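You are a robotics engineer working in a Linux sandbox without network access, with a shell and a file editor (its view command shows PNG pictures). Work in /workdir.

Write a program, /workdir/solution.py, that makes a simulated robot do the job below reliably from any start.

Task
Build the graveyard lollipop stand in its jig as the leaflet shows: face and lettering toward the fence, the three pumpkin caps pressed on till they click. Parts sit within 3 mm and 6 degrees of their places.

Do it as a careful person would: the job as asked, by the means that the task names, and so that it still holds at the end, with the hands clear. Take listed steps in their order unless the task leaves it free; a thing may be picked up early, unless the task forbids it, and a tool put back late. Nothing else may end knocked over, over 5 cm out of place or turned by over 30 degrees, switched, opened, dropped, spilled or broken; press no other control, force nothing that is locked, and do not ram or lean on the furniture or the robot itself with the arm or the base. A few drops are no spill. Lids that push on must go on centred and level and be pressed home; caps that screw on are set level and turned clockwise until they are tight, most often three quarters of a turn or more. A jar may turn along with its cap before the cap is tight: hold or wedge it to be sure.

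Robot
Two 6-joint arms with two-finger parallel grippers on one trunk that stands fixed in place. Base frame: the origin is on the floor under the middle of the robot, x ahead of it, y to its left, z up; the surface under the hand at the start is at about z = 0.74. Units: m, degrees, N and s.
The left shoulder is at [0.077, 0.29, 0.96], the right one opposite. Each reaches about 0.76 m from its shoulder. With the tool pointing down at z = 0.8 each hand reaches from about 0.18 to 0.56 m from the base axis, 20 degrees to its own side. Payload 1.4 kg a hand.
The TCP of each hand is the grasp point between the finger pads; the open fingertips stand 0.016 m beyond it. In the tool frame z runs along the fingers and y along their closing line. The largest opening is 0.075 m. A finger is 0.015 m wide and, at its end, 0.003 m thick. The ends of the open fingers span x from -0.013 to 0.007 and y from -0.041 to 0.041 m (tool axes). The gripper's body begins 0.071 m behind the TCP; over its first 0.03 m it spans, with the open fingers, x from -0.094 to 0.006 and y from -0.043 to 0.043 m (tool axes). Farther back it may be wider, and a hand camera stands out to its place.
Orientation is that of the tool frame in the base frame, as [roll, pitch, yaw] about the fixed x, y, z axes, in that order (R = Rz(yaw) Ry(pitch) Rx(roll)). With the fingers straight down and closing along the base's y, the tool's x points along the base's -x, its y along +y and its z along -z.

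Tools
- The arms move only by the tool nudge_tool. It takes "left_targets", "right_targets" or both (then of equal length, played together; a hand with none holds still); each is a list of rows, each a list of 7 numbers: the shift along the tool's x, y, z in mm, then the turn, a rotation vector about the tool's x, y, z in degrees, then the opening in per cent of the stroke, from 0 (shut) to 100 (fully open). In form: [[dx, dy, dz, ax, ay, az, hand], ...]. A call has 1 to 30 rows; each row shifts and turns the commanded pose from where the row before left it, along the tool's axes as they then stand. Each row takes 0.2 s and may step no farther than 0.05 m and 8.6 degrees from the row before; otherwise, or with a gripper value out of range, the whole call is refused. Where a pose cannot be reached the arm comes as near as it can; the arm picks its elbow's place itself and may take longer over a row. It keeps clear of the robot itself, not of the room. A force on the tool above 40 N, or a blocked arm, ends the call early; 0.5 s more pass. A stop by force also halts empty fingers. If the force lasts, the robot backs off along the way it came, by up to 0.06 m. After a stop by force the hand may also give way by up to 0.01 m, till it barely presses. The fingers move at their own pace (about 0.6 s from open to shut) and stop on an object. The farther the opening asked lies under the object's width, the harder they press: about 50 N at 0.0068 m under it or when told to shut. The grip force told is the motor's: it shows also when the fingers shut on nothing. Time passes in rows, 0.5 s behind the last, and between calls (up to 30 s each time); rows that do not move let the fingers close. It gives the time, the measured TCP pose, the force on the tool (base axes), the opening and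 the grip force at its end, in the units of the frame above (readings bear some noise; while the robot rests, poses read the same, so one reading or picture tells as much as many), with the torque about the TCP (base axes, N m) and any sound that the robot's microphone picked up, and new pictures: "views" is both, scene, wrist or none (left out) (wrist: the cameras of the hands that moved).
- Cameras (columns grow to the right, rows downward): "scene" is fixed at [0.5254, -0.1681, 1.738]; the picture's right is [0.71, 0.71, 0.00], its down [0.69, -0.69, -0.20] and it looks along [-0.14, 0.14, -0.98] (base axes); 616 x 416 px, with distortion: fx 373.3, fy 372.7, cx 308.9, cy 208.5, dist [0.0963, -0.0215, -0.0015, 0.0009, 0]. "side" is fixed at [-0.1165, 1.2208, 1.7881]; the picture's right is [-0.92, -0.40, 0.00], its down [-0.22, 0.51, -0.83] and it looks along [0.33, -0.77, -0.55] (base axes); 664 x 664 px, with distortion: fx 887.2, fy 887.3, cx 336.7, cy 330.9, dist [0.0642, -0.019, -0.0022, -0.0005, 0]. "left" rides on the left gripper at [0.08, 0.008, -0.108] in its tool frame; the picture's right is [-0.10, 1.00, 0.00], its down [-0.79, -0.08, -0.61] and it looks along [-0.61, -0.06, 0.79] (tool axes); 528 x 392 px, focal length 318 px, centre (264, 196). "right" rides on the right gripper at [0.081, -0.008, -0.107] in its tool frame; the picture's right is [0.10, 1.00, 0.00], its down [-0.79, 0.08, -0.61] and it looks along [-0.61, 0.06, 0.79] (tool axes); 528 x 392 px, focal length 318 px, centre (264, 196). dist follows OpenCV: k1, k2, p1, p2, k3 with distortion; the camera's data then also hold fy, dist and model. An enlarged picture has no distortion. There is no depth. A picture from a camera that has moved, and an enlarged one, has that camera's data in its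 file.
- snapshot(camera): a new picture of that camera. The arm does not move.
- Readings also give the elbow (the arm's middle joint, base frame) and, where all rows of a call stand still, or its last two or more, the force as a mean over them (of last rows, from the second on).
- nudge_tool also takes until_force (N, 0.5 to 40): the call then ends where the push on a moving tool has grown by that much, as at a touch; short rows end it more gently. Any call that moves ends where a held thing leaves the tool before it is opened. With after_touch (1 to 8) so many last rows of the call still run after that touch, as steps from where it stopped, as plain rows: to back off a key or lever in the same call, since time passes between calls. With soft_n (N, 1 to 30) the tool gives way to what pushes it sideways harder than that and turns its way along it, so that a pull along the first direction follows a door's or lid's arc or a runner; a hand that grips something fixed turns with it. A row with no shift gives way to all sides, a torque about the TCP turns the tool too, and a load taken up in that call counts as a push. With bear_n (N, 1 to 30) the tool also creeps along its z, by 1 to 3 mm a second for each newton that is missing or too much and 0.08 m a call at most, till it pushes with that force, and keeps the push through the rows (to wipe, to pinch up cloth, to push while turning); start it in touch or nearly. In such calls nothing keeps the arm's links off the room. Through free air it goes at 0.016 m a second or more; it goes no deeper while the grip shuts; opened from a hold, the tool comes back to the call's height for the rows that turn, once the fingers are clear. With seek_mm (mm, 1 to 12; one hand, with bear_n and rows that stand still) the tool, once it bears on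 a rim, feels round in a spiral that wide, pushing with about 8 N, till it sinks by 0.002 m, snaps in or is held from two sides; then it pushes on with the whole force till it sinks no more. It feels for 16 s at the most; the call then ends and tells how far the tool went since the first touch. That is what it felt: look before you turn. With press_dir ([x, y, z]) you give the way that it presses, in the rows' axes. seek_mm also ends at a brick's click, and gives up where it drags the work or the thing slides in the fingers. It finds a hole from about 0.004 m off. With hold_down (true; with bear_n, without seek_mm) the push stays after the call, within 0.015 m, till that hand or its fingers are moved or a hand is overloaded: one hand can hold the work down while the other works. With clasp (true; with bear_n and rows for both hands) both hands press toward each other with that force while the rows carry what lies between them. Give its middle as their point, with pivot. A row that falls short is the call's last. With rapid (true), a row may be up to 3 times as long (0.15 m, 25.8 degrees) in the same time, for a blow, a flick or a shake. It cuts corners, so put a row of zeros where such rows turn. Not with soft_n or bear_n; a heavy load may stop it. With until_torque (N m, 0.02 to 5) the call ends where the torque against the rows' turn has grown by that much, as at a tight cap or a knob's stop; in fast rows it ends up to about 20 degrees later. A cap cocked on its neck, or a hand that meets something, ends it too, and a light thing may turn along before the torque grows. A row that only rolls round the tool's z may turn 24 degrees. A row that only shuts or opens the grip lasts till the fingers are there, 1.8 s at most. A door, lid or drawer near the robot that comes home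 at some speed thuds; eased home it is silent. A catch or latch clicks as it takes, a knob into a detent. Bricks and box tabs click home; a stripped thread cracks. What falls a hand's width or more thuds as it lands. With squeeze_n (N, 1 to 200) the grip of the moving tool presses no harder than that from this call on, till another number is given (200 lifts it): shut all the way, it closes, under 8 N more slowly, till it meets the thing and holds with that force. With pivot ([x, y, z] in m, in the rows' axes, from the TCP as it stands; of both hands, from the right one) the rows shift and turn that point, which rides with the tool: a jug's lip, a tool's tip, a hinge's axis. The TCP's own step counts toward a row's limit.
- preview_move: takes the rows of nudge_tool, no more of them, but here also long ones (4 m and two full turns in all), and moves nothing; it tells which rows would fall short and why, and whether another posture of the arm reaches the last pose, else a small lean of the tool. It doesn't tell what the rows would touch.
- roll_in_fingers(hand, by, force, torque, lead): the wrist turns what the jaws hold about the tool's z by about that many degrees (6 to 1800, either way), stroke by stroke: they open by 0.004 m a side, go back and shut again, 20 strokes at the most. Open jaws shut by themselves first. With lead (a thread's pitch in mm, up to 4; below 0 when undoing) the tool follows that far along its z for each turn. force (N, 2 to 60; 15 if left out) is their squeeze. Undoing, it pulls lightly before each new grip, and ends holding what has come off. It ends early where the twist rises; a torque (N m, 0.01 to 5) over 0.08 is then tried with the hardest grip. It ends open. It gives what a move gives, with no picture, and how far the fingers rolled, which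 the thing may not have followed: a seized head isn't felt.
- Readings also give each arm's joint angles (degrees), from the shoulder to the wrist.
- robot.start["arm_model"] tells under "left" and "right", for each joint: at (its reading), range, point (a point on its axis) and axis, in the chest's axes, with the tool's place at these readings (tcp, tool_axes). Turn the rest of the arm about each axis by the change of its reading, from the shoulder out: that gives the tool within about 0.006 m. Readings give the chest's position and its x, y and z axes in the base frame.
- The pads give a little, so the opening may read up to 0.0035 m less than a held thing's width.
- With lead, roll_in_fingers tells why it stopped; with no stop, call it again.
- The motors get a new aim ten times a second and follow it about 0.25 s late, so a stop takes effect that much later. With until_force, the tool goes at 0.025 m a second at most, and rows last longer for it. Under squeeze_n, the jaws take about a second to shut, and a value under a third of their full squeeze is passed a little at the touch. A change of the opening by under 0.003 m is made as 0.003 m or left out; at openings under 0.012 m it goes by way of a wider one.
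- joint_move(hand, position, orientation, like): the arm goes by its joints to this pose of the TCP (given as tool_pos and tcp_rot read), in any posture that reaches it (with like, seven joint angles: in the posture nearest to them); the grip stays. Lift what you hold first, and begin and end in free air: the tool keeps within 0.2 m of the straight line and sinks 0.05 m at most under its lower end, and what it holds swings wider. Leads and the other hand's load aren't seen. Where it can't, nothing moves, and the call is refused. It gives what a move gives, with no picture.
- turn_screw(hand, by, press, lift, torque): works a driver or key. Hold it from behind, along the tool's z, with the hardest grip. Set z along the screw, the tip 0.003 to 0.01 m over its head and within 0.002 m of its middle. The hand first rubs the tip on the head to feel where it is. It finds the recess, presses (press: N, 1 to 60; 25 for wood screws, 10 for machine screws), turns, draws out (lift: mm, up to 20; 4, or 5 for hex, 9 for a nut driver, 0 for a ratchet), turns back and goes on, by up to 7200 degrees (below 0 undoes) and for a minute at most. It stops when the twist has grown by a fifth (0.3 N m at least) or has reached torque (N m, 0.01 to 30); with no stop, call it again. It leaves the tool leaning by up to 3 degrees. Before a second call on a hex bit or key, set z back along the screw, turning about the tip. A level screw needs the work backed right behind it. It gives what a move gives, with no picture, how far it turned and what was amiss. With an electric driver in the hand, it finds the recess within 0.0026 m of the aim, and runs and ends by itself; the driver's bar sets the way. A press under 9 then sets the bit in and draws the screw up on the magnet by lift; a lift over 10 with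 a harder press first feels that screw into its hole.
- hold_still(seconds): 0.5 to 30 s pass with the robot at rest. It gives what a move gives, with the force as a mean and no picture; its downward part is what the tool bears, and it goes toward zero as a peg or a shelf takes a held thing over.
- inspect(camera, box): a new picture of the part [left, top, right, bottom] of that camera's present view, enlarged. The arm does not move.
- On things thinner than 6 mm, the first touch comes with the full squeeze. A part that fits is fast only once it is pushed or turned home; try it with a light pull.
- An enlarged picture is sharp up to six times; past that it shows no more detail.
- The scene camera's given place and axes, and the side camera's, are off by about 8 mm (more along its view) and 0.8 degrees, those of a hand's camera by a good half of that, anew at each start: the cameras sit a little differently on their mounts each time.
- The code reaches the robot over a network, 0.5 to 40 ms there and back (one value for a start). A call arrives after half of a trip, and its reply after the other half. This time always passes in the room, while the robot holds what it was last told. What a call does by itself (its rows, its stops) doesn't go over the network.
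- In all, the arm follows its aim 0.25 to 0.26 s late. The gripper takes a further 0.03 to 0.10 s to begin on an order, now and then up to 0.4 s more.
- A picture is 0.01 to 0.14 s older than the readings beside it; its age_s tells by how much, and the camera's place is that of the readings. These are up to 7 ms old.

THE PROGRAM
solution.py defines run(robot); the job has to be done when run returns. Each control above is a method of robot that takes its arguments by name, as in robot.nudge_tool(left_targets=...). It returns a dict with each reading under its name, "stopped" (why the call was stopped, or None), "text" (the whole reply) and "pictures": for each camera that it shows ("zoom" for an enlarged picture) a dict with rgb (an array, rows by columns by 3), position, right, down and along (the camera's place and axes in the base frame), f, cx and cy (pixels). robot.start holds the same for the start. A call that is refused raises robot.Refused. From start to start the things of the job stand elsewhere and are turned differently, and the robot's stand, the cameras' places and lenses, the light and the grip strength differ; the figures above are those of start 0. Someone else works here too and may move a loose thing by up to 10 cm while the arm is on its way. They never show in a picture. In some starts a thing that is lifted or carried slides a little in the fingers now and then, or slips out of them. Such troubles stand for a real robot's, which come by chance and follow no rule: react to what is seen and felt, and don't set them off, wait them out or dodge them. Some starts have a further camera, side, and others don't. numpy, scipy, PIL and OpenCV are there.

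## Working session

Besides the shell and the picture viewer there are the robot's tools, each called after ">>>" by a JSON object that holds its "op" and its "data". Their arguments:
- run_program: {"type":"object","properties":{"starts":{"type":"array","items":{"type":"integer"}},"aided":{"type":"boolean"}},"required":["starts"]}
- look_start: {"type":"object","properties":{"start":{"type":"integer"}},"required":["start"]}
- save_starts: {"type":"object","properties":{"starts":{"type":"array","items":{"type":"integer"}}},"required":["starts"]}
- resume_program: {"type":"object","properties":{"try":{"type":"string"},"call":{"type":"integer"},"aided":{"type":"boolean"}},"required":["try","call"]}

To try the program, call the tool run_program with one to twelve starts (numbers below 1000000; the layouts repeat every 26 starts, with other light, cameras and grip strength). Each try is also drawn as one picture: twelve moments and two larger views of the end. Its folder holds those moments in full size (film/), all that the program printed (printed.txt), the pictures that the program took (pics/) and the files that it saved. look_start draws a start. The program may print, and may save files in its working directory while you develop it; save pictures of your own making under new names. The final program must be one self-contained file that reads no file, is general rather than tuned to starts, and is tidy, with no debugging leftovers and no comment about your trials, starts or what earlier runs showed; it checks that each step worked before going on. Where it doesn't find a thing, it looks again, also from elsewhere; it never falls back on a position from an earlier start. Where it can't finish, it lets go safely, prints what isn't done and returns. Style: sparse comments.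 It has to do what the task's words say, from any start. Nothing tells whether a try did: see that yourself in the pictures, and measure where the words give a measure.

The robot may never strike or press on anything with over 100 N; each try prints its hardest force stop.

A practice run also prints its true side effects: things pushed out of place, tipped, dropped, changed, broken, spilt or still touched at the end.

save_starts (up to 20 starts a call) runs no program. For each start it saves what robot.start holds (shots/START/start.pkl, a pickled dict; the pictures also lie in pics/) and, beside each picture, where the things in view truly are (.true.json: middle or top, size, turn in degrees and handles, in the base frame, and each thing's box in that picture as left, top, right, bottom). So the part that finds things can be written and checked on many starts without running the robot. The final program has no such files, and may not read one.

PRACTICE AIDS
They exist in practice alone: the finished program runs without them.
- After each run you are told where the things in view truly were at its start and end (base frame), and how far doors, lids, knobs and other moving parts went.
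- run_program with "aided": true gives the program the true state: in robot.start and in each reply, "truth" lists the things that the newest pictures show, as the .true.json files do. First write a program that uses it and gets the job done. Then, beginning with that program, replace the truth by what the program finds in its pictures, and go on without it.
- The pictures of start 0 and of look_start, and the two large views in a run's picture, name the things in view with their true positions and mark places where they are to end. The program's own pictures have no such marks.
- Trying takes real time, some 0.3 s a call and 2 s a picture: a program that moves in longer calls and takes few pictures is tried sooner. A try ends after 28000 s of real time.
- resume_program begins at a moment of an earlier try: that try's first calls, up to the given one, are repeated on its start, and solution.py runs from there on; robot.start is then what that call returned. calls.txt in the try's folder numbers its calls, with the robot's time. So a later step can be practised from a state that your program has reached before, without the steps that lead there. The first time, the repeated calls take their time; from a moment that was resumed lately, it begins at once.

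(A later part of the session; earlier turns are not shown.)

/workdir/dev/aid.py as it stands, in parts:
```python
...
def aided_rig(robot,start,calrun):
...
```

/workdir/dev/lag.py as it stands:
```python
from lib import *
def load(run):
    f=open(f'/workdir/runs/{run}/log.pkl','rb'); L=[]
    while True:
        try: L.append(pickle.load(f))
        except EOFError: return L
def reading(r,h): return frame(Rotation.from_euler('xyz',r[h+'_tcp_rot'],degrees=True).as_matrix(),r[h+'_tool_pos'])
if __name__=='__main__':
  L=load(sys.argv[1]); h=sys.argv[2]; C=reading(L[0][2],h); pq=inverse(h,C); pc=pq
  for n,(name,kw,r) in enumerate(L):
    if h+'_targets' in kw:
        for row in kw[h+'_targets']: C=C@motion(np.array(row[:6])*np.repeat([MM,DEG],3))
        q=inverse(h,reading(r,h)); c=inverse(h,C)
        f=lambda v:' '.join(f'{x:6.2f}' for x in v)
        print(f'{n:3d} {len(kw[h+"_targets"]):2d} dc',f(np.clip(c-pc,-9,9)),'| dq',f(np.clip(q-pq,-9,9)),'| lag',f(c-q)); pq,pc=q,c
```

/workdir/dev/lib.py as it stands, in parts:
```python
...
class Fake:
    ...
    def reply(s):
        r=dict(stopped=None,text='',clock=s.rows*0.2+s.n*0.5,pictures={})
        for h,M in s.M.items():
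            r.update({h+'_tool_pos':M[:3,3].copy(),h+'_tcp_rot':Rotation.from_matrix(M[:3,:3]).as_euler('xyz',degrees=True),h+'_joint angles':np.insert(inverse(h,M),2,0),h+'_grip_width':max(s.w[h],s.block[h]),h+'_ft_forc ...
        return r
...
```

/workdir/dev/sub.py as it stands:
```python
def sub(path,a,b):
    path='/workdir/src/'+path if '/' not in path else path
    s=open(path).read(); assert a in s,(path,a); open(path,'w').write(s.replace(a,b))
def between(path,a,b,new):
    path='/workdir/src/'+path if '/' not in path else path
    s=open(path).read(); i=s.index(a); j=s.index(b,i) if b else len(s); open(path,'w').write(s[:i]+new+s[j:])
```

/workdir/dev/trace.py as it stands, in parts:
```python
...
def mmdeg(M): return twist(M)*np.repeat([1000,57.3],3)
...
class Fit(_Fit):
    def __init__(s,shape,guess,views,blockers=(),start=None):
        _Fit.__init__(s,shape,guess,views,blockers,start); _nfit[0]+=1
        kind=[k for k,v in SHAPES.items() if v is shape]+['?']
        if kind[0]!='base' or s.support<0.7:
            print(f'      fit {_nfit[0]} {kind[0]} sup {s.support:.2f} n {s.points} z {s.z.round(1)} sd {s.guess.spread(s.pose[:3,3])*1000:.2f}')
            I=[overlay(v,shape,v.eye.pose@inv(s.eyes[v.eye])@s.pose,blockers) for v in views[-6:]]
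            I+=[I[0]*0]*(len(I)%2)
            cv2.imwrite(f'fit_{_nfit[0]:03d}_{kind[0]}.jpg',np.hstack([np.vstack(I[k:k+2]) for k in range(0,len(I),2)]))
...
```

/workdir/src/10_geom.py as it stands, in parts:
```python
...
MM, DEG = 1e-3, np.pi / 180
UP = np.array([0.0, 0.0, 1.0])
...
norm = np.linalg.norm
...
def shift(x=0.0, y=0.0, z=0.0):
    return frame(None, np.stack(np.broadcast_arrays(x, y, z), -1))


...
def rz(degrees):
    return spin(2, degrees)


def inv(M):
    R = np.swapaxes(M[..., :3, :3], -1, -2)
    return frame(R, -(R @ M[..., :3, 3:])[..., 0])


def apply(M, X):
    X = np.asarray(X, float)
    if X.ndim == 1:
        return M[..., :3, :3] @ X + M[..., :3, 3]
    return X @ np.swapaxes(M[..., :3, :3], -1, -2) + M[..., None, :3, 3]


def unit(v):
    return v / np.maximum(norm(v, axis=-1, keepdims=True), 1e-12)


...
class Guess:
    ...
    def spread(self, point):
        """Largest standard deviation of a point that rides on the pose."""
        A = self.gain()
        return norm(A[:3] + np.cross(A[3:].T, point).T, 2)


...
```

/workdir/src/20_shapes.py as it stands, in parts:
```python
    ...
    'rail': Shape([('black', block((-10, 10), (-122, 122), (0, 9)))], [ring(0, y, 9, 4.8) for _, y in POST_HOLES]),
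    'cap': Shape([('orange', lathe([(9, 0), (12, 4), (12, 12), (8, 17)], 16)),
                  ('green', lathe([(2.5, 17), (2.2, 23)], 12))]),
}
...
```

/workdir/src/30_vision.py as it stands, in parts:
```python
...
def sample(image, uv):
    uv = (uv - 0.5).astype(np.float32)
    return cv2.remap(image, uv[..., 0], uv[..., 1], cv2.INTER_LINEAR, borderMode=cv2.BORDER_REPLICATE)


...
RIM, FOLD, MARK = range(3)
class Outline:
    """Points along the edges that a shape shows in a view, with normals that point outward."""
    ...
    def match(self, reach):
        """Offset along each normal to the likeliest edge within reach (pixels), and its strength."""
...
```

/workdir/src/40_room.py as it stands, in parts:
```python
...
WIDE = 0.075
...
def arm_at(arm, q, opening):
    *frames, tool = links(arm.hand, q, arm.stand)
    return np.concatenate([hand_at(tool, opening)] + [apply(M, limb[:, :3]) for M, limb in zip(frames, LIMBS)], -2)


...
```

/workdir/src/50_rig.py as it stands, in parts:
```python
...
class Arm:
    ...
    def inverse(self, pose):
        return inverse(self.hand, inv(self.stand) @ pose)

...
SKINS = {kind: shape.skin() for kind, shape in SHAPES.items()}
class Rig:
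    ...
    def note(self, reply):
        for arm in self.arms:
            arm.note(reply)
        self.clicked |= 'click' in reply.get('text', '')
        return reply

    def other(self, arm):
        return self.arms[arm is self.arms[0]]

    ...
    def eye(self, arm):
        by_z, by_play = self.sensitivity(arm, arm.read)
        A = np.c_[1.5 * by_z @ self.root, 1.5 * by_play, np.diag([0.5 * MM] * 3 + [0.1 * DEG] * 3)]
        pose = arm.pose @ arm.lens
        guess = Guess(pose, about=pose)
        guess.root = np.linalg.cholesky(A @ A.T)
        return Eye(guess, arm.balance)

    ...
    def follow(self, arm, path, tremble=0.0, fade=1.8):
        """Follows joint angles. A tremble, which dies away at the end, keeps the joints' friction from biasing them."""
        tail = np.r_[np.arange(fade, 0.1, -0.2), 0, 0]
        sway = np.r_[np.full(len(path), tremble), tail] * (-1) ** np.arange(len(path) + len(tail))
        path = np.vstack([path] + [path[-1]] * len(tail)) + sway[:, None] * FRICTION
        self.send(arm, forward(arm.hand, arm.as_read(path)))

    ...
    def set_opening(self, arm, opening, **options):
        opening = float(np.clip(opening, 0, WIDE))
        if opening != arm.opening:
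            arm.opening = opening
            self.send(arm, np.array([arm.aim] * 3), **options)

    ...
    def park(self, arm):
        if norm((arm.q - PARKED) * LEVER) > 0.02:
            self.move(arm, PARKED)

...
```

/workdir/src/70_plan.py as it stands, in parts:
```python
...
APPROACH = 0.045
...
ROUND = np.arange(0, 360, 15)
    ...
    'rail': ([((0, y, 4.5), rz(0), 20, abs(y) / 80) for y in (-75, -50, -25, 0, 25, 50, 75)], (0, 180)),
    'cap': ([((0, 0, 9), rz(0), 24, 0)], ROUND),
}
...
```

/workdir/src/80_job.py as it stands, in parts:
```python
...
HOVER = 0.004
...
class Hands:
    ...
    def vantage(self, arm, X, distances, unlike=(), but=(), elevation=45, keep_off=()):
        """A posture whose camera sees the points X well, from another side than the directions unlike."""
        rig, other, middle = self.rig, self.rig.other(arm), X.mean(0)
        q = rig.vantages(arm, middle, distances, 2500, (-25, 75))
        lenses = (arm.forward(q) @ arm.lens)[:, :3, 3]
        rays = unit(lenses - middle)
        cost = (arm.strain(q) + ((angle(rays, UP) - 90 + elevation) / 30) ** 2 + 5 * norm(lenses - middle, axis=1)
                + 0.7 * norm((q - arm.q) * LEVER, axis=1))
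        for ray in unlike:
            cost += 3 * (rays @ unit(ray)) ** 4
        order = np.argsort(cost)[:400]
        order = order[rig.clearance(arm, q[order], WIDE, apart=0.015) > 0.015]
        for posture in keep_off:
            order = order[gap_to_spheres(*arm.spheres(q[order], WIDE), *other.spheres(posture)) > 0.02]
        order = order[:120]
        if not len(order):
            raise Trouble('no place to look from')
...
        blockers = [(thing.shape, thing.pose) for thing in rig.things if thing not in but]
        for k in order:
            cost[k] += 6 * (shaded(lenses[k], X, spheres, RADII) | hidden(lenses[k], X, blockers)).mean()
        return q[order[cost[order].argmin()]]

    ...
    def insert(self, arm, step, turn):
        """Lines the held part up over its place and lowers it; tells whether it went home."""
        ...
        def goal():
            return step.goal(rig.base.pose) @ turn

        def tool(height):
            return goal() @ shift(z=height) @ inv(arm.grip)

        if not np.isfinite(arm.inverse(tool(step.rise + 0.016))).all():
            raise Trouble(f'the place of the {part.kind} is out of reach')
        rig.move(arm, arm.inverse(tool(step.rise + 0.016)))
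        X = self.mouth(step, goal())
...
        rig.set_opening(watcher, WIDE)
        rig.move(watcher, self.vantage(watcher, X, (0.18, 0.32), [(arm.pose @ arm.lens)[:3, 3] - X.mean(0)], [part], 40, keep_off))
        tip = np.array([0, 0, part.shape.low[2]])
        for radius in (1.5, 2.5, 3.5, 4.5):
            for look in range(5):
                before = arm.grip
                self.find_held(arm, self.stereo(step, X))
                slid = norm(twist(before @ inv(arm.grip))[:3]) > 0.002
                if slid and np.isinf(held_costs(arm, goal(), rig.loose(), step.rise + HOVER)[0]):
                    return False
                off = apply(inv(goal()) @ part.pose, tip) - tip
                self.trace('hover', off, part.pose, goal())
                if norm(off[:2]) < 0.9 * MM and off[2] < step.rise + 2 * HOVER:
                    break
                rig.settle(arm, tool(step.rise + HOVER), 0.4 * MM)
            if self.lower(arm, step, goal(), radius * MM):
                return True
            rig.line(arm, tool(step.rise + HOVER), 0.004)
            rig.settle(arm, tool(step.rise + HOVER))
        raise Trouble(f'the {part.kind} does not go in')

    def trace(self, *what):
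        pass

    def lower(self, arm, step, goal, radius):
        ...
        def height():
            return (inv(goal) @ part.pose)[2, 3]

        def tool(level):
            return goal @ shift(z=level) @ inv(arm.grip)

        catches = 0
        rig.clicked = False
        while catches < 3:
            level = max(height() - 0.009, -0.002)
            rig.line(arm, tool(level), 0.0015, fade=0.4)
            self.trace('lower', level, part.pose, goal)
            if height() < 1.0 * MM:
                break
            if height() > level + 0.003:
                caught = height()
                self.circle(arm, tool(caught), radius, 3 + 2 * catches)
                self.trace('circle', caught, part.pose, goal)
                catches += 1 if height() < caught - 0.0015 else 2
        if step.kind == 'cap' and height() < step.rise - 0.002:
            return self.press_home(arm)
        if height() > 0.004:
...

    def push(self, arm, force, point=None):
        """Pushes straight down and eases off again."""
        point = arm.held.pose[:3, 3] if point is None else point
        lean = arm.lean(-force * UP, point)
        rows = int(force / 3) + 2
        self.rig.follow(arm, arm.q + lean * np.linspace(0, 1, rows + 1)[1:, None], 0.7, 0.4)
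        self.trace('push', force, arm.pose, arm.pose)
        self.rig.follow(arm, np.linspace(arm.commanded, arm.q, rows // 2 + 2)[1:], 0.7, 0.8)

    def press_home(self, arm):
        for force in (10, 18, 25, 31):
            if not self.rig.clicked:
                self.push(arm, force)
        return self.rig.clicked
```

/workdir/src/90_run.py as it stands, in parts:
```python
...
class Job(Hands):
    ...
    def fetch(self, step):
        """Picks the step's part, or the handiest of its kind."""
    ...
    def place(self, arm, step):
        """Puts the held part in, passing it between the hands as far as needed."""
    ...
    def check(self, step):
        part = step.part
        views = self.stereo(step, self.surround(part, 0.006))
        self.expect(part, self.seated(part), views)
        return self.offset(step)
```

```bash
cd /workdir && cut -c1-150 runs/019_start0/printed.txt | grep -v "fit .* base" | head -150 | sed 's/  */ /g'
```

```text
STEP 9 post
 [2] pick right post w15 tilt 0 at [-0. 0. 17.]
 fit 1 post sup 0.93 n 394 z [-0.8 0.4 0.2 -0.1 0.1 -0. ] sd 2.06
 fit 2 post sup 0.83 n 467 z [ 0.8 -0.7 0.7 0.2 0.4 -0. ] sd 1.17
 [20] insert right tilt 0 at [ 0. 0. 17.]
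 fit 5 post sup 0.80 n 537 z [-0.8 -0.3 -0.2 0.2 -0.2 -0. ] sd 0.12
 hover [ 1.3 1.8 30.5] [ 1.1 1.7 30.5 0.5 -0.7 0. ] F [ 0.8 0.2 -0.3] w 13.7 
 fit 8 post sup 0.82 n 642 z [-0.1 -0.1 0.1 -0. 0. 0. ] sd 0.11
 hover [ 0.4 -0.1 17.7] [ 0.5 -0.1 17.7 -0.2 0.2 -0. ] F [-0.7 -0.5 -0.5] w 13.7 
 lower 8.7 [ 0.4 -0.1 9.9 0.1 -0.3 0.2] F [-1.4 -0.3 0.3] w 13.7 
 lower 0.9 [ 0.3 0.4 1.9 0.3 -0.1 -0. ] F [-0.3 -0.3 0.4] w 13.7 
 lower -2.0 [ 0.1 -0.2 -0.1 -0.1 -0. -0. ] F [-1.2 -0.2 0.1] w 13.7 
 push 5 [ 448.7 -133.5 791.2] F [-0.5 0.3 4.1] w 13.7 
 pushed 0 [-0.1 -0.1 0.4 0. 0. -0.2] F [ 0.4 0.5 -0.8] w 13.7 
 [44] let_go right w 13.7 F [ 0.4 0.5 -0.8]
 fit 11 post sup 0.91 n 694 z [-0.1 0.1 -0.7 0. -0. -0. ] sd 0.10
 RESULT [0.284 0.231] [-0.111 0.228 0.205 0.237 0.013 44.761]
STEP 10 post
 [53] pick left post w15 tilt 40 at [ 0. 0. 17.]
 fit 12 post sup 0.93 n 395 z [ 0.2 -0. 0.1 0.3 0. -0.3] sd 1.54
 fit 13 post sup 0.91 n 850 z [ 0.3 1.3 0.7 -0.1 0. 0.2] sd 0.62
 [71] insert left tilt 40 at [-0. -0. 15.]
 fit 16 post sup 0.79 n 652 z [ 0.5 -0.1 -0.5 0.1 -0.1 -0.1] sd 0.10
 hover [ 1.2 1.6 28.3] [ 1.3 1.6 28.3 0. 0.3 -0.1] F [-0.1 -0.3 -0.7] w 13.5 
 fit 19 post sup 0.75 n 712 z [-0.1 0.6 0.3 -0. 0.1 -0.1] sd 0.11
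 hover [ 0.7 -1. 17.7] [ 0.7 -1.1 17.7 0.2 -0.1 0.3] F [ 0.7 -0.3 0.1] w 13.5 
 fit 22 post sup 0.76 n 713 z [ 0.1 -0. -0.4 0. -0. 0. ] sd 0.11
 hover [ 0. 1.1 18.6] [ 0. 1. 18.6 0.1 0. -0.1] F [-0.5 0.3 0.3] w 13.5 
 fit 25 post sup 0.75 n 676 z [-0.1 -0.3 0.2 0. -0.1 -0. ] sd 0.11
 hover [-0.2 1. 17.3] [-0.1 1. 17.3 0. 0.3 -0.1] F [ 0.5 0.3 -0.1] w 13.5 
 fit 28 post sup 0.78 n 676 z [-0.1 -0.4 0. 0. 0.1 0. ] sd 0.11
 hover [-0.7 -0. 18.4] [-0.7 -0. 18.4 0.1 0. 0. ] F [ 0.3 -0.7 -0.4] w 13.5 
 lower 9.4 [-0.2 0.2 11. 0. -0. -0.2] F [-1. 0.7 0.9] w 13.5 
 lower 2.0 [-0.6 0.2 3. 0.1 -0. 0. ] F [-0.5 0.3 0.6] w 13.5 
 lower -2.0 [-1. 0.2 0. 0.1 0. 0. ] F [ 0.1 -0.4 1.9] w 13.5 
 push 5 [444.5 -24.9 787.3] F [ 0.1 -1. 3.8] w 13.5 
 pushed 0 [-0.6 0.8 -0.2 0.3 -0.1 -0. ] F [ 1. -0.5 0.3] w 13.5 
 [122] let_go left w 13.5 F [ 1. -0.5 0.3]
 fit 31 post sup 0.92 n 735 z [ 0.4 -0.4 -0.1 -0.3 0.1 -0.1] sd 0.19
 RESULT [0.546 0.234] [ 0.347 -0.478 0.034 -0.234 -0.113 89.887]
STEP 11 post
 [131] pick left post w15 tilt 40 at [ 0. -0. 17.]
 fit 32 post sup 0.90 n 395 z [ 0.1 -0.2 0.1 0.3 -0. -0.1] sd 1.73
 fit 33 post sup 0.90 n 668 z [ 0.4 0.9 0.6 -0.2 -0. -0. ] sd 0.64
 [150] insert left tilt 40 at [-0. -0. 14.]
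 fit 36 post sup 0.79 n 566 z [ 0.2 -0.2 -0.6 -0. 0. 0.1] sd 0.10
 hover [-0.2 -1.1 32.2] [-0.2 -1. 32.2 -0.2 0. -0.2] F [-0.3 -0.9 -0.4] w 13.5 
 fit 39 post sup 0.78 n 603 z [ 0.1 -0.1 0. -0. -0.2 0.1] sd 0.10
 hover [-0.2 -1.2 17.5] [-0.1 -1.3 17.5 0.3 0.4 -0.2] F [-0.2 0.6 -0.5] w 13.5 
 fit 42 post sup 0.72 n 642 z [-0. -0.4 -0.2 0. -0. -0. ] sd 0.10
 fit 43 post sup 0.72 n 643 z [-0. -0.4 -0.1 0. -0. -0. ] sd 0.10
 fit 44 post sup 0.72 n 641 z [-0. -0.3 -0. 0.1 -0. 0.1] sd 0.11
 hover [ 0.1 -0.7 17.7] [ 0.1 -0.7 17.7 -0.2 -0. 0.1] F [ 0.4 0.2 -0.3] w 13.5 
 lower 8.7 [-0.3 -0.3 8.7 -0.2 -0.1 -0.2] F [-0.3 0.7 0. ] w 13.5 
 lower -0.3 [-0.6 0.3 1.3 -0.1 -0.1 -0.1] F [-0.8 0.1 0.1] w 13.5 
 lower -2.0 [-0.3 0.3 0.2 0.1 -0.2 0.1] F [-0.7 0.1 0.5] w 13.5 
 push 5 [443.5 81.5 785.9] F [ 0.4 -0.5 3.7] w 13.5 
 pushed 0 [-0.8 0.2 0.4 -0.2 -0.3 -0. ] F [-0.5 -0.5 -0.2] w 13.5 
 [181] let_go left w 13.5 F [-0.5 -0.5 -0.2]
 fit 47 post sup 0.92 n 721 z [ 0.1 -0.3 -0.8 0.1 0.2 0.1] sd 0.16
 RESULT [0.392 0.164] [ 0.366 0.205 0.099 0.186 -0.038 -104.819]
STEP 12 rail
 [190] pick right rail w20 tilt 10 at [0. 0. 4.]
 fit 48 rail sup 0.91 n 459 z [-0. 0. -0.1 -0. 0.2 0.1] sd 1.74
 fit 49 rail sup 0.95 n 1509 z [-0.2 0.8 0.2 0. -0. 0. ] sd 0.41
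 [207] insert right tilt 11 at [-0. -0. 6.]
 fit 52 post sup 0.91 n 179 z [-0. -0.1 -0. -0.1 0.1 -0. ] sd 0.99
 fit 53 post sup 0.92 n 201 z [-0.1 -0. -0.1 -0.2 0.2 -0. ] sd 0.98
 fit 54 post sup 0.96 n 173 z [-0.1 0. -0.1 0.1 0. 0. ] sd 0.98
 fit 55 rail sup 0.91 n 1735 z [ 1.7 -0.2 -0. -0.2 -0.1 0.2] sd 0.30
 hover [-0.3 -2.2 32.7] [-0.3 -2.2 32.7 -0.1 1. -0.3] F [0.3 0.9 0. ] w 19.2 
 fit 58 post sup 0.91 n 154 z [ 0. -0.1 -0. -0.2 0. -0. ] sd 0.99
 fit 59 post sup 0.98 n 172 z [ 0.1 -0.1 -0.1 -0.1 -0.1 -0. ] sd 0.98
 fit 60 post sup 0.99 n 150 z [-0. 0.1 -0.1 0.1 -0. 0. ] sd 0.98
 fit 61 rail sup 0.95 n 1737 z [ 0.1 -0.4 0.2 -0.9 -0. 0.2] sd 0.29
 hover [ 0.8 0.5 24.9] [ 0.8 0.5 24.9 -0. 2.3 -0.1] F [-1.2 -0.6 0.1] w 19.2 
 fit 64 post sup 0.93 n 151 z [-0. -0.1 -0. -0.1 -0. -0. ] sd 0.99
 fit 65 post sup 0.97 n 168 z [-0.2 0. -0. 0.1 0.1 -0. ] sd 0.98
 fit 66 post sup 0.98 n 142 z [ 0. 0.1 -0. 0. -0. 0. ] sd 0.98
 fit 67 rail sup 0.94 n 1746 z [-0.3 0.3 -0.2 -0.2 0. 0. ] sd 0.28
 hover [-0.7 0.5 24.8] [-0.7 0.5 24.8 -0.2 0.3 0.2] F [-0.5 0.6 0. ] w 19.2 
 fit 70 post sup 0.92 n 150 z [ 0. -0.1 -0. -0.1 0. -0. ] sd 0.99
 fit 71 post sup 0.96 n 168 z [-0.1 -0.1 -0. 0. 0. -0. ] sd 0.98
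 fit 72 post sup 0.99 n 145 z [-0. 0.1 -0. 0.1 0. 0. ] sd 0.99
 fit 73 rail sup 0.92 n 1879 z [-0.6 0.1 0.3 -0.3 0. 0. ] sd 0.31
 hover [ 0.7 1. 23.5] [ 0.7 1. 23.5 -0.2 0.5 -0. ] F [-0.7 -0.5 -0.9] w 19.2 
 fit 76 post sup 0.95 n 151 z [-0. -0.1 -0. -0.1 -0. -0. ] sd 0.99
 fit 77 post sup 0.97 n 166 z [ 0. -0.1 -0.1 -0.1 0. -0. ] sd 0.98
 fit 78 post sup 1.00 n 144 z [-0.1 0.1 -0. 0. 0. 0. ] sd 0.99
 fit 79 rail sup 0.93 n 1776 z [ 0.7 -0. -0.3 0. -0. 0. ] sd 0.29
 hover [ 0.1 -1.2 24.8] [ 0.1 -1.2 24.8 0. 0. -0.1] F [ 0. -0.5 -1.1] w 19.2 
 lower 15.9 [ 1.2 0.8 19.7 0.1 -0.3 0.2] F [0.6 1.9 1.3] w 19.2 
 circle 19.7 [-1. -0. 17.1 -0.2 0.2 -0.1] F [ 0.1 1.2 -0.4] w 19.2 
 lower 8.1 [ 0.3 0.1 8.6 0. -0.1 0.1] F [0.5 0.4 0.1] w 19.2 
 lower -0.4 [ 0.6 1.6 2.7 0.2 -0.2 0.1] F [-1.3 -0.1 0.2] w 19.2 
 circle 2.7 [-2.1 0.1 0.6 -0. 0.6 -0. ] F [0.6 1.4 0.2] w 19.2 
 lower -2.0 [-0.2 1. 0.7 0. -0.1 -0. ] F [0.6 0.3 0.8] w 19.2 
 push 5 [445.6 -25.3 802.8] F [1.2 1.5 5.2] w 19.2 
 pushed 0 [-2.2 1.3 1.8 -0. 0.5 -0.1] F [-0.5 -0.4 0.1] w 19.2 
 [266] let_go right w 19.2 F [-0.5 -0.4 0.1]
 fit 82 post sup 0.82 n 75 z [ 0.2 -0.2 0.2 -0. -0.2 -0. ] sd 1.00
 fit 83 post sup 0.92 n 111 z [ 0. -0.1 -0.5 -0.3 0.1 0. ] sd 0.61
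 fit 84 post sup 0.92 n 184 z [ 0.4 0. -0.4 0.4 -0.1 -0. ] sd 0.40
 fit 85 rail sup 0.96 n 2150 z [ 1.9 -2.2 -2.6 0.1 0.6 0.3] sd 0.19
 RESULT [0.824 2.323] [-0.93 -0.311 0.155 -0.002 2.316 0.183]
STEP 13 cap
 [275] pick left cap w24 tilt 0 at [ 0. 0. 13.]
 fit 86 cap sup 0.69 n 270 z [ 0.3 1. 0.4 -0.1 0. -0.1] sd 1.97
 fit 87 cap sup 0.58 n 686 z [-0.6 -0.7 1.1 -0.5 0.2 0.1] sd 0.61
 [291] hand_over from left to w24 tilt 130 at [0. 0. 9.] gap 5.9
 fit 88 cap sup 0.55 n 489 z [-0.7 -0.1 -0.4 0.2 0.1 -0.1] sd 1.09
 fit 89 cap sup 0.64 n 479 z [-0.5 0.1 -0.2 0.2 0.4 -0.1] sd 1.15
 fit 90 cap sup 0.66 n 500 z [-0.3 0.2 -0.1 0.1 0.2 -0.3] sd 1.17
 fit 91 cap sup 0.62 n 634 z [ 0.1 0.1 0.7 -0.1 -0.3 -0.2] sd 0.83
 fit 92 cap sup 0.61 n 632 z [ 0. 0. 0.2 -0.2 -0.1 -0.4] sd 0.87
 fit 93 cap sup 0.62 n 632 z [ 0. 0. 0.1 -0.2 -0. -0.3] sd 0.92
 [314] let_go left w 23.0 F [-0.1 0.1 -0.4]
 [317] hand_over from right to w24 tilt 40 at [-0. 0. 9.] gap 5.7
 fit 94 cap sup 0.56 n 514 z [ 0.9 -0.1 -0.3 0.4 -1.1 -0.3] sd 1.08
 fit 95 cap sup 0.56 n 524 z [ 0.5 -0. -0.1 0.4 -0.3 -0.1] sd 1.11
 fit 96 cap sup 0.56 n 524 z [ 0.2 0. -0.1 0.4 -0.1 0. ] sd 1.11
 fit 97 cap sup 0.55 n 563 z [ 0.6 -0.2 0.5 0.1 -0. -0.4] sd 0.96
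 fit 98 cap sup 0.54 n 593 z [ 0.1 -0.1 0.2 0.5 0.1 -0.2] sd 0.89
 fit 99 cap sup 0.53 n 601 z [ 0. -0.1 0.1 0.5 0.1 0. ] sd 0.89
 [339] let_go right w 23.2 F [ 0.2 -0.1 0.3]
 [342] insert left tilt 39 at [ 0. 0. 10.]
 fit 102 post sup 0.93 n 311 z [ 0.3 0.4 -0.9 0.4 0. -0.1] sd 0.42
 fit 103 cap sup 0.62 n 469 z [ 1.8 0.4 0.3 0.2 -0. -0.5] sd 0.37
 fit 104 cap sup 0.61 n 472 z [ 0.6 0.4 0.1 0.1 -0. -0.5] sd 0.37
 fit 105 cap sup 0.60 n 469 z [ 0.3 0.4 0. 0. 0. -0.4] sd 0.37
 hover [ 1.7 -2. 25.7] [ 1.7 -2. 25.7 0.4 -0.9 0.8] F [-0.6 0.9 0. ] w 23.2 
 fit 108 post sup 0.92 n 322 z [ 0.7 -0.2 -0.1 -0. -0.1 -0. ] sd 0.42
 fit 109 cap sup 0.54 n 576 z [ 0.4 0.5 0.1 -0. 0.3 -0.3] sd 0.36
 fit 110 cap sup 0.55 n 575 z [ 0.2 0.3 -0. -0. -1. -0.3] sd 0.36
 fit 111 cap sup 0.59 n 582 z [ 0.1 0.2 -0. -0.3 -0.4 -0.5] sd 0.36
 hover [ 0.1 2.9 15.5] [ 0.1 2.9 15.5 9.4 -0.8 3.2] F [0.2 0.4 0. ] w 23.2 
 fit 114 post sup 0.93 n 294 z [-0.1 0.1 0.1 0.1 0.2 -0.1] sd 0.42
 fit 115 cap sup 0.54 n 564 z [ 0.1 -0.3 0. 0.3 0. -0.2] sd 0.36
 fit 116 cap sup 0.53 n 565 z [ 0. -0.3 0. 0.2 0. -0.2] sd 0.37
 fit 117 cap sup 0.57 n 575 z [-0. -0.3 0.1 -0.2 0.5 -0.2] sd 0.35
 hover [ 0.5 0.4 16.2] [ 0.5 0.4 16.2 -0.3 -0.1 0.3] F [-0.1 0.9 -0.6] w 23.2 
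 lower 7.2 [ 0.3 0.8 6.1 0.1 -0.2 -0. ] F [ 0.1 -0.5 0.1] w 23.2 
 lower -2.0 [-0.9 3.1 2.9 0.9 0. -0.2] F [-0.5 0.8 0.7] w 23.2 
 circle 2.9 [ 0.8 0.8 3. 0.2 -0.3 -0.2] F [-1.4 0.4 0.4] w 23.2 
 lower -2.0 [ 0.1 2.5 3.2 0.5 -0.1 -0.2] F [-1.5 0.7 0.1] w 23.2 
 circle 3.2 [ 1.3 1.2 3.2 0.1 -0.3 -0.2] F [ 1.4 -2. 0.9] w 23.2 
 push 10 [ 447.2 -130.5 814.6] F [-1.7 -0.4 7.4] w 23.0 
 push 18 [ 445.1 -129.7 810.5] F [ 0.2 0.1 15.7] w 23.0 
 push 25 [ 443.2 -127.8 805.8] F [ 0.8 -0.2 22.1] w 23.0 
 push 31 [ 441.8 -125.3 797.5] F [ 0.1 -0.1 27.2] w 23.0 
```

```bash
cd /workdir/dev && python3 - <<'E'
from lag import *
L=load('019_start0'); keys=set(L[0][2])
import re
for n,(name,kw,r) in enumerate(L):
    new=[k for k in r if k not in keys and 'allow' not in k and 'mean force' not in k]
    odd=[l for l in r['text'].split('\n') if not re.match(r'(left|right|chest|clock)',l) and 'pics/' not in l] if n else []
    if new or odd: print(n,name,{k:r[k] for k in new},odd[:3])
E
```

```text
6 snapshot {'taken': ''} ['taken']
7 inspect {'2.34 times; it has an f, cx and cy of its own': ''} ['2.34 times; it has an f, cx and cy of its own']
11 snapshot {'taken': ''} ['taken']
12 inspect {'3.09 times; it has an f, cx and cy of its own': ''} ['3.09 times; it has an f, cx and cy of its own']
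26 snapshot {'taken': ''} ['taken']
27 inspect {'4.00 times; it has an f, cx and cy of its own': ''} ['4.00 times; it has an f, cx and cy of its own']
29 snapshot {'taken': ''} ['taken']
30 inspect {'4.00 times; it has an f, cx and cy of its own': ''} ['4.00 times; it has an f, cx and cy of its own']
35 snapshot {'taken': ''} ['taken']
36 inspect {'4.00 times; it has an f, cx and cy of its own': ''} ['4.00 times; it has an f, cx and cy of its own']
38 snapshot {'taken': ''} ['taken']
39 inspect {'4.00 times; it has an f, cx and cy of its own': ''} ['4.00 times; it has an f, cx and cy of its own']
49 snapshot {'taken': ''} ['taken']
50 inspect {'4.00 times; it has an f, cx and cy of its own': ''} ['4.00 times; it has an f, cx and cy of its own']
52 snapshot {'taken': ''} ['taken']
53 inspect {'3.09 times; it has an f, cx and cy of its own': ''} ['3.09 times; it has an f, cx and cy of its own']
57 snapshot {'taken': ''} ['taken']
58 inspect {'2.48 times; it has an f, cx and cy of its own': ''} ['2.48 times; it has an f, cx and cy of its own']
62 snapshot {'taken': ''} ['taken']
63 inspect {'2.47 times; it has an f, cx and cy of its own': ''} ['2.47 times; it has an f, cx and cy of its own']
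77 snapshot {'taken': ''} ['taken']
78 inspect {'4.00 times; it has an f, cx and cy of its own': ''} ['4.00 times; it has an f, cx and cy of its own']
80 snapshot {'taken': ''} ['taken']
81 inspect {'4.00 times; it has an f, cx and cy of its own': ''} ['4.00 times; it has an f, cx and cy of its own']
86 snapshot {'taken': ''} ['taken']
87 inspect {'4.00 times; it has an f, cx and cy of its own': ''} ['4.00 times; it has an f, cx and cy of its own']
89 snapshot {'taken': ''} ['taken']
90 inspect {'4.00 times; it has an f, cx and cy of its own': ''} ['4.00 times; it has an f, cx and cy of its own']
95 snapshot {'taken': ''} ['taken']
96 inspect {'4.00 times; it has an f, cx and cy of its own': ''} ['4.00 times; it has an f, cx and cy of its own']
98 snapshot {'taken': ''} ['taken']
99 inspect {'4.00 times; it has an f, cx and cy of its own': ''} ['4.00 times; it has an f, cx and cy of its own']
104 snapshot {'taken': ''} ['taken']
105 inspect {'4.00 times; it has an f, cx and cy of its own': ''} ['4.00 times; it has an f, cx and cy of its own']
107 snapshot {'taken': ''} ['taken']
108 inspect {'4.00 times; it has an f, cx and cy of its own': ''} ['4.00 times; it has an f, cx and cy of its own']
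113 snapshot {'taken': ''} ['taken']
114 inspect {'4.00 times; it has an f, cx and cy of its own': ''} ['4.00 times; it has an f, cx and cy of its own']
116 snapshot {'taken': ''} ['taken']
117 inspect {'4.00 times; it has an f, cx and cy of its own': ''} ['4.00 times; it has an f, cx and cy of its own']
127 snapshot {'taken': ''} ['taken']
128 inspect {'2.46 times; it has an f, cx and cy of its own': ''} ['2.46 times; it has an f, cx and cy of its own']
130 snapshot {'taken': ''} ['taken']
131 inspect {'3.47 times; it has an f, cx and cy of its own': ''} ['3.47 times; it has an f, cx and cy of its own']
136 snapshot {'taken': ''} ['taken']
137 inspect {'2.42 times; it has an f, cx and cy of its own': ''} ['2.42 times; it has an f, cx and cy of its own']
140 snapshot {'taken': ''} ['taken']
141 inspect {'2.48 times; it has an f, cx and cy of its own': ''} ['2.48 times; it has an f, cx and cy of its own']
154 snapshot {'taken': ''} ['taken']
155 inspect {'4.00 times; it has an f, cx and cy of its own': ''} ['4.00 times; it has an f, cx and cy of its own']
157 snapshot {'taken': ''} ['taken']
158 inspect {'4.00 times; it has an f, cx and cy of its own': ''} ['4.00 times; it has an f, cx and cy of its own']
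163 snapshot {'taken': ''} ['taken']
164 inspect {'4.00 times; it has an f, cx and cy of its own': ''} ['4.00 times; it has an f, cx and cy of its own']
166 snapshot {'taken': ''} ['taken']
167 inspect {'4.00 times; it has an f, cx and cy of its own': ''} ['4.00 times; it has an f, cx and cy of its own']
172 snapshot {'taken': ''} ['taken']
173 inspect {'4.00 times; it has an f, cx and cy of its own': ''} ['4.00 times; it has an f, cx and cy of its own']
175 snapshot {'taken': ''} ['taken']
176 inspect {'4.00 times; it has an f, cx and cy of its own': ''} ['4.00 times; it has an f, cx and cy of its own']
186 snapshot {'taken': ''} ['taken']
187 inspect {'2.45 times; it has an f, cx and cy of its own': ''} ['2.45 times; it has an f, cx and cy of its own']
189 snapshot {'taken': ''} ['taken']
190 inspect {'3.69 times; it has an f, cx and cy of its own': ''} ['3.69 times; it has an f, cx and cy of its own']
194 snapshot {'taken': ''} ['taken']
198 snapshot {'taken': ''} ['taken']
199 inspect {'4.00 times; it has an f, cx and cy of its own': ''} ['4.00 times; it has an f, cx and cy of its own']
213 snapshot {'taken': ''} ['taken']
214 inspect {'2.33 times; it has an f, cx and cy of its own': ''} ['2.33 times; it has an f, cx and cy of its own']
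216 snapshot {'taken': ''} ['taken']
217 inspect {'4.00 times; it has an f, cx and cy of its own': ''} ['4.00 times; it has an f, cx and cy of its own']
222 snapshot {'taken': ''} ['taken']
223 inspect {'2.33 times; it has an f, cx and cy of its own': ''} ['2.33 times; it has an f, cx and cy of its own']
225 snapshot {'taken': ''} ['taken']
226 inspect {'4.00 times; it has an f, cx and cy of its own': ''} ['4.00 times; it has an f, cx and cy of its own']
231 snapshot {'taken': ''} ['taken']
232 inspect {'2.33 times; it has an f, cx and cy of its own': ''} ['2.33 times; it has an f, cx and cy of its own']
234 snapshot {'taken': ''} ['taken']
235 inspect {'4.00 times; it has an f, cx and cy of its own': ''} ['4.00 times; it has an f, cx and cy of its own']
240 snapshot {'taken': ''} ['taken']
241 inspect {'2.33 times; it has an f, cx and cy of its own': ''} ['2.33 times; it has an f, cx and cy of its own']
243 snapshot {'taken': ''} ['taken']
244 inspect {'4.00 times; it has an f, cx and cy of its own': ''} ['4.00 times; it has an f, cx and cy of its own']
249 snapshot {'taken': ''} ['taken']
250 inspect {'2.33 times; it has an f, cx and cy of its own': ''} ['2.33 times; it has an f, cx and cy of its own']
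252 snapshot {'taken': ''} ['taken']
253 inspect {'4.00 times; it has an f, cx and cy of its own': ''} ['4.00 times; it has an f, cx and cy of its own']
271 snapshot {'taken': ''} ['taken']
272 inspect {'1.99 times; it has an f, cx and cy of its own': ''} ['1.99 times; it has an f, cx and cy of its own']
274 snapshot {'taken': ''} ['taken']
275 inspect {'4.00 times; it has an f, cx and cy of its own': ''} ['4.00 times; it has an f, cx and cy of its own']
278 snapshot {'taken': ''} ['taken']
279 inspect {'2.68 times; it has an f, cx and cy of its own': ''} ['2.68 times; it has an f, cx and cy of its own']
283 snapshot {'taken': ''} ['taken']
284 inspect {'3.52 times; it has an f, cx and cy of its own': ''} ['3.52 times; it has an f, cx and cy of its own']
297 snapshot {'taken': ''} ['taken']
298 inspect {'2.23 times; it has an f, cx and cy of its own': ''} ['2.23 times; it has an f, cx and cy of its own']
302 snapshot {'taken': ''} ['taken']
303 inspect {'2.49 times; it has an f, cx and cy of its own': ''} ['2.49 times; it has an f, cx and cy of its own']
307 snapshot {'taken': ''} ['taken']
308 inspect {'3.83 times; it has an f, cx and cy of its own': ''} ['3.83 times; it has an f, cx and cy of its own']
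322 snapshot {'taken': ''} ['taken']
323 inspect {'2.59 times; it has an f, cx and cy of its own': ''} ['2.59 times; it has an f, cx and cy of its own']
327 snapshot {'taken': ''} ['taken']
328 inspect {'2.78 times; it has an f, cx and cy of its own': ''} ['2.78 times; it has an f, cx and cy of its own']
332 snapshot {'taken': ''} ['taken']
333 inspect {'3.66 times; it has an f, cx and cy of its own': ''} ['3.66 times; it has an f, cx and cy of its own']
349 snapshot {'taken': ''} ['taken']
350 inspect {'4.00 times; it has an f, cx and cy of its own': ''} ['4.00 times; it has an f, cx and cy of its own']
352 snapshot {'taken': ''} ['taken']
353 inspect {'4.00 times; it has an f, cx and cy of its own': ''} ['4.00 times; it has an f, cx and cy of its own']
358 snapshot {'taken': ''} ['taken']
359 inspect {'4.00 times; it has an f, cx and cy of its own': ''} ['4.00 times; it has an f, cx and cy of its own']
361 snapshot {'taken': ''} ['taken']
362 inspect {'4.00 times; it has an f, cx and cy of its own': ''} ['4.00 times; it has an f, cx and cy of its own']
367 snapshot {'taken': ''} ['taken']
368 inspect {'4.00 times; it has an f, cx and cy of its own': ''} ['4.00 times; it has an f, cx and cy of its own']
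370 snapshot {'taken': ''} ['taken']
371 inspect {'4.00 times; it has an f, cx and cy of its own': ''} ['4.00 times; it has an f, cx and cy of its own']
381 nudge_tool {'heard': 'snap'} ['heard: snap']
391 snapshot {'taken': ''} ['taken']
392 inspect {'4.00 times; it has an f, cx and cy of its own': ''} ['4.00 times; it has an f, cx and cy of its own']
394 snapshot {'taken': ''} ['taken']
395 inspect {'4.00 times; it has an f, cx and cy of its own': ''} ['4.00 times; it has an f, cx and cy of its own']
414 snapshot {'taken': ''} ['taken']
415 inspect {'4.00 times; it has an f, cx and cy of its own': ''} ['4.00 times; it has an f, cx and cy of its own']
417 snapshot {'taken': ''} ['taken']
418 inspect {'4.00 times; it has an f, cx and cy of its own': ''} ['4.00 times; it has an f, cx and cy of its own']
439 snapshot {'taken': ''} ['taken']
440 inspect {'4.00 times; it has an f, cx and cy of its own': ''} ['4.00 times; it has an f, cx and cy of its own']
442 snapshot {'taken': ''} ['taken']
443 inspect {'4.00 times; it has an f, cx and cy of its own': ''} ['4.00 times; it has an f, cx and cy of its own']
```

View /workdir/runs/019_start0/fit_117_cap.jpg

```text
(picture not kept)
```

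```bash
cd /workdir
python3 - <<'E'
import sys,re; sys.path.insert(0,'dev')
from sub import *
sub('50_rig.py',"self.clicked |= 'click' in reply.get('text', '')","self.clicked |= any(sound in str(reply.get('heard')) for sound in ('snap', 'click'))")
between('80_job.py','    def push(self','    def press_home','''    def push(self, arm, force, point=None):
        """Pushes straight down and eases off again."""
        q = arm.q
        lean = arm.lean(-force * UP, arm.held.pose[:3, 3] if point is None else point)
        rows = int(force / 3) + 2
        self.rig.follow(arm, q + lean * np.linspace(0, 1, rows + 1)[1:, None], 0.7, 0.4)
        self.trace('push', force, arm.pose, arm.pose)
        self.rig.follow(arm, np.linspace(arm.commanded, q, rows // 2 + 2)[1:], 0.7, 0.8)

''')
sub('80_job.py',"if norm(off[:2]) < 0.9 * MM and","if norm(off[:2]) < 1.4 * MM and")
sub('80_job.py',"""            if height() < 1.0 * MM:
                break""","""            if height() < (0.005 if step.kind == 'cap' else 0.001):
                break""")
sub('80_job.py','''        spheres = arm_at(other, other.q, other.width)
''','''        spheres = arm_at(other, keep_off[0] if len(keep_off) else other.q, other.width)
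''')
sub('80_job.py','''        keep_off = arm.inverse(np.array([tool(step.rise / 2), tool(0), tool(0) @ shift(z=-APPROACH)]))
''','''        keep_off = arm.inverse(np.array([tool(step.rise + HOVER), tool(step.rise / 2), tool(0), tool(0) @ shift(z=-APPROACH)]))
        skin = SKINS[part.kind]
        foot = apply(goal() @ shift(z=step.rise + HOVER), skin[skin[:, 2] < part.shape.low[2] + 0.016][::3])
''')
sub('80_job.py',"self.vantage(watcher, X, (0.18, 0.32), [(arm.pose @ arm.lens)[:3, 3] - X.mean(0)], [part], 40, keep_off))",
"self.vantage(watcher, np.vstack([X, foot]), (0.18, 0.32), [unlike], [part], 40, keep_off))")
sub('80_job.py',"        rig.set_opening(watcher, WIDE)\n","        unlike = (arm.pose @ arm.lens)[:3, 3] - X.mean(0)\n        rig.set_opening(watcher, WIDE)\n")
sub('70_plan.py',"'cap': ([((0, 0, 9), rz(0), 24, 0)], ROUND)","'cap': ([((0, 0, 9), rz(0), 24, 0), ((0, 0, 12), rz(0), 24, 0.2)], ROUND)")
sub('20_shapes.py',"[(9, 0), (12, 4), (12, 12), (8, 17)]","[(9, 0), (12, 4.5), (12, 13), (9, 17.5)]")
sub('20_shapes.py',"[(2.5, 17), (2.2, 23)]","[(2.5, 17.5), (2.3, 23)]")
sub('/workdir/dev/trace.py',"            I=[overlay","""            if s.support>0.45 and kind[0]!='base':
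              with open('edges.pkl','ab') as f:
                for v in views:
                    pose=v.eye.pose@inv(s.eyes[v.eye])@s.pose; o=Outline(shape,pose,v,blockers,300)
                    if len(o) and v.f>600:
                        off,st=o.match(12); L=inv(pose)@v.eye.pose; ray=np.c_[(o.uv+off[:,None]*o.normal-v.centre)/v.f,np.ones(len(o))]@L[:3,:3].T
                        inn=sample(v.logs,(o.uv+(off-5*np.where(o.kind==MARK,-1,1))[:,None]*o.normal)[None])[0]
                        _pk.dump((kind[0],_nfit[0],o.X,o.kind,o.material,L[:3,3],unit(ray),st,inn,s.guess.spread(s.pose[:3,3])),f)
            I=[overlay""")
E
cat > dev/e9.py <<'E'
def run(robot):
    rig,parts=aided_rig(robot,0,'012_start0'); job=Job(rig)
    for a in rig.arms: rig.park(a)
    for k in range(16):
        step=job.steps[k]; print('STEP',k,step.kind)
        try:
            arm=job.fetch(step); job.place(arm,step); print('  RESULT',np.array(job.check(step))*(1000,1),mmdeg(inv(rig.base.pose@step.at)@step.part.pose))
        except Trouble as t:
            print('TROUBLE',t)
            if any(a.held for a in rig.arms): return
E
./build.sh dev/aid.py dev/trace.py dev/e9.py dev/harness.py
```

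```text
1842 solution.py
```

>>> {"op": "run_program", "data": {"starts": [0]}}

```text
start 0: the program ran to its end; ended at 290 s after 128 calls; force stops 0; side effects: gy tree high is still touched; picture: runs/020_start0/film.png
truly, at the start (base frame, m): pegged tree half middle [0.513, -0.289, 0.816], turned -101.0 degrees; forked tree half middle [0.579, -0.302, 0.817], turned -101.0 degrees; round gravestone middle [0.368, -0.301, 0.782], turned -101.0 degrees; cross gravestone middle [0.436, -0.315, 0.788], turned -101.0 degrees; pointed gravestone middle [0.383, -0.223, 0.786], turned -101.0 degrees; plywood ghost middle [0.452, -0.236, 0.796], turned -101.0 degrees; fence post middle [0.65, 0.058, 0.768], turned 169.0 degrees; fence post middle [0.199, 0.049, 0.768], turned -145.0 degrees; fence post middle [0.6, 0.112, 0.768], turned 70.0 degrees; fence rail middle [0.33, -0.042, 0.756], turned -118.0 degrees; yellow ball lollipop middle [0.2, 0.219, 0.748], turned -161.0 degrees; purple ball lollipop middle [0.625, -0.036, 0.748], turned 20.0 degrees; red ball lollipop middle [0.361, 0.11, 0.748], turned -96.0 degrees; pumpkin cap middle [0.404, 0.293, 0.771], turned -95.0 degrees; pumpkin cap middle [0.468, 0.288, 0.771], turned -95.0 degrees; pumpkin cap middle [0.533, 0.282, 0.771], turned -95.0 degrees
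truly, at the end (base frame, m): pegged tree half middle [0.52, -0.125, 0.824], turned -90.0 degrees; forked tree half middle [0.519, -0.122, 0.904], turned 0.0 degrees; round gravestone middle [0.368, -0.301, 0.782], turned -101.0 degrees; cross gravestone middle [0.436, -0.315, 0.788], turned -101.0 degrees; pointed gravestone middle [0.383, -0.223, 0.786], turned -101.0 degrees; plywood ghost middle [0.452, -0.236, 0.796], turned -101.0 degrees; fence post middle [0.65, 0.058, 0.768], turned 169.0 degrees; fence post middle [0.199, 0.049, 0.768], turned -145.0 degrees; fence post middle [0.6, 0.112, 0.768], turned 70.0 degrees; fence rail middle [0.33, -0.042, 0.756], turned -118.0 degrees; yellow ball lollipop middle [0.2, 0.219, 0.748], turned -161.0 degrees; purple ball lollipop middle [0.625, -0.036, 0.748], turned 20.0 degrees; red ball lollipop middle [0.361, 0.11, 0.748], turned -96.0 degrees; pumpkin cap middle [0.404, 0.293, 0.771], turned -95.0 degrees; pumpkin cap middle [0.468, 0.288, 0.771], turned -95.0 degrees; pumpkin cap middle [0.533, 0.282, 0.771], turned -95.0 degrees
3  1.1 -0.2] w 8.2 
    circle 113.9 [  4.9   3.4 101.5   1.3  -1.5  -0.1] F [ 0.   0.  -0.7] w 8.2 
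    lower 92.5 [ 0.8  0.6 92.9 -0.  -0.  -0. ] F [-0.7 -0.2 -1.2] w 8.2 
    lower 83.9 [-1.   0.2 87.4 -0.3  0.3 -0.1] F [ 0.1 -0.9  1. ] w 8.2 
    circle 87.4 [ 6.2  6.3 69.   2.  -2.  -0.7] F [ 0.   0.1 -0.3] w 8.2 
    lower 60.0 [ 4.1  1.1 65.  -0.2 -1.   0.4] F [0.1 0.  2. ] w 8.2 
Traceback (most recent call last):
  File "solution.py", line 1840, in run
    try: _run(L)
         ~~~~^^^
  File "solution.py", line 1820, in run
    arm=job.fetch(step); job.place(arm,step); print('  RESULT',np.array(job.check(step))*(1000,1),mmdeg(inv(rig.base.pose@step.at)@step.part.pose))
                         ~~~~~~~~~^^^^^^^^^^
  File "solution.py", line 1730, in place
    elif self.insert(arm, step, turn):
         ~~~~~~~~~~~^^^^^^^^^^^^^^^^^
  File "solution.py", line 1800, in g
    print(f'  [{self.rig.robot.n}] {name}',show(self,*a,**k)); return f(self,*a,**k)
                                                                      ~^^^^^^^^^^^^^
  File "solution.py", line 1630, in insert
    if self.lower(arm, step, goal(), radius * MM):
       ~~~~~~~~~~^^^^^^^^^^^^^^^^^^^^^^^^^^^^^^^^
  File "solution.py", line 1659, in lower
    self.circle(arm, tool(caught), radius, 3 + 2 * catches)
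    ~~~~~~~~~~~^^^^^^^^^^^^^^^^^^^^^^^^^^^^^^^^^^^^^^^^^^^^
  File "solution.py", line 1678, in circle
    self.rig.follow(arm, path + lean * np.interp(t, (0, 0.9, 1), (1, 1, 0.3))[:, None], 1.0, 0.4)
    ~~~~~~~~~~~~~~~^^^^^^^^^^^^^^^^^^^^^^^^^^^^^^^^^^^^^^^^^^^^^^^^^^^^^^^^^^^^^^^^^^^^^^^^^^^^^^
  File "solution.py", line 975, in follow
    self.send(arm, forward(arm.hand, arm.as_read(path)))
    ~~~~~~~~~^^^^^^^^^^^^^^^^^^^^^^^^^^^^^^^^^^^^^^^^^^^
  File "solution.py", line 964, in send
    reply = self.note(self.robot.nudge_tool(**{arm.hand + '_targets': rows[i:i + 30].tolist()}, **options))
                      ~~~~~~~~~~~~~~~~~~~~~^^^^^^^^^^^^^^^^^^^^^^^^^^^^^^^^^^^^^^^^^^^^^^^^^^^^^^^^^^^^^^^
  File "solution.py", line 1834, in call
    t=_tm.time(); r=getattr(s._r,name)(**kw); s.wait+=_tm.time()-t; s.n+=1; s.put(name,kw,r); s.last=r; return r
                    ~~~~~~~~~~~~~~~~~~^^^^^^
Refused: row 1 steps farther than a row can; nothing moved

calls 127 real 233 in calls 211
```

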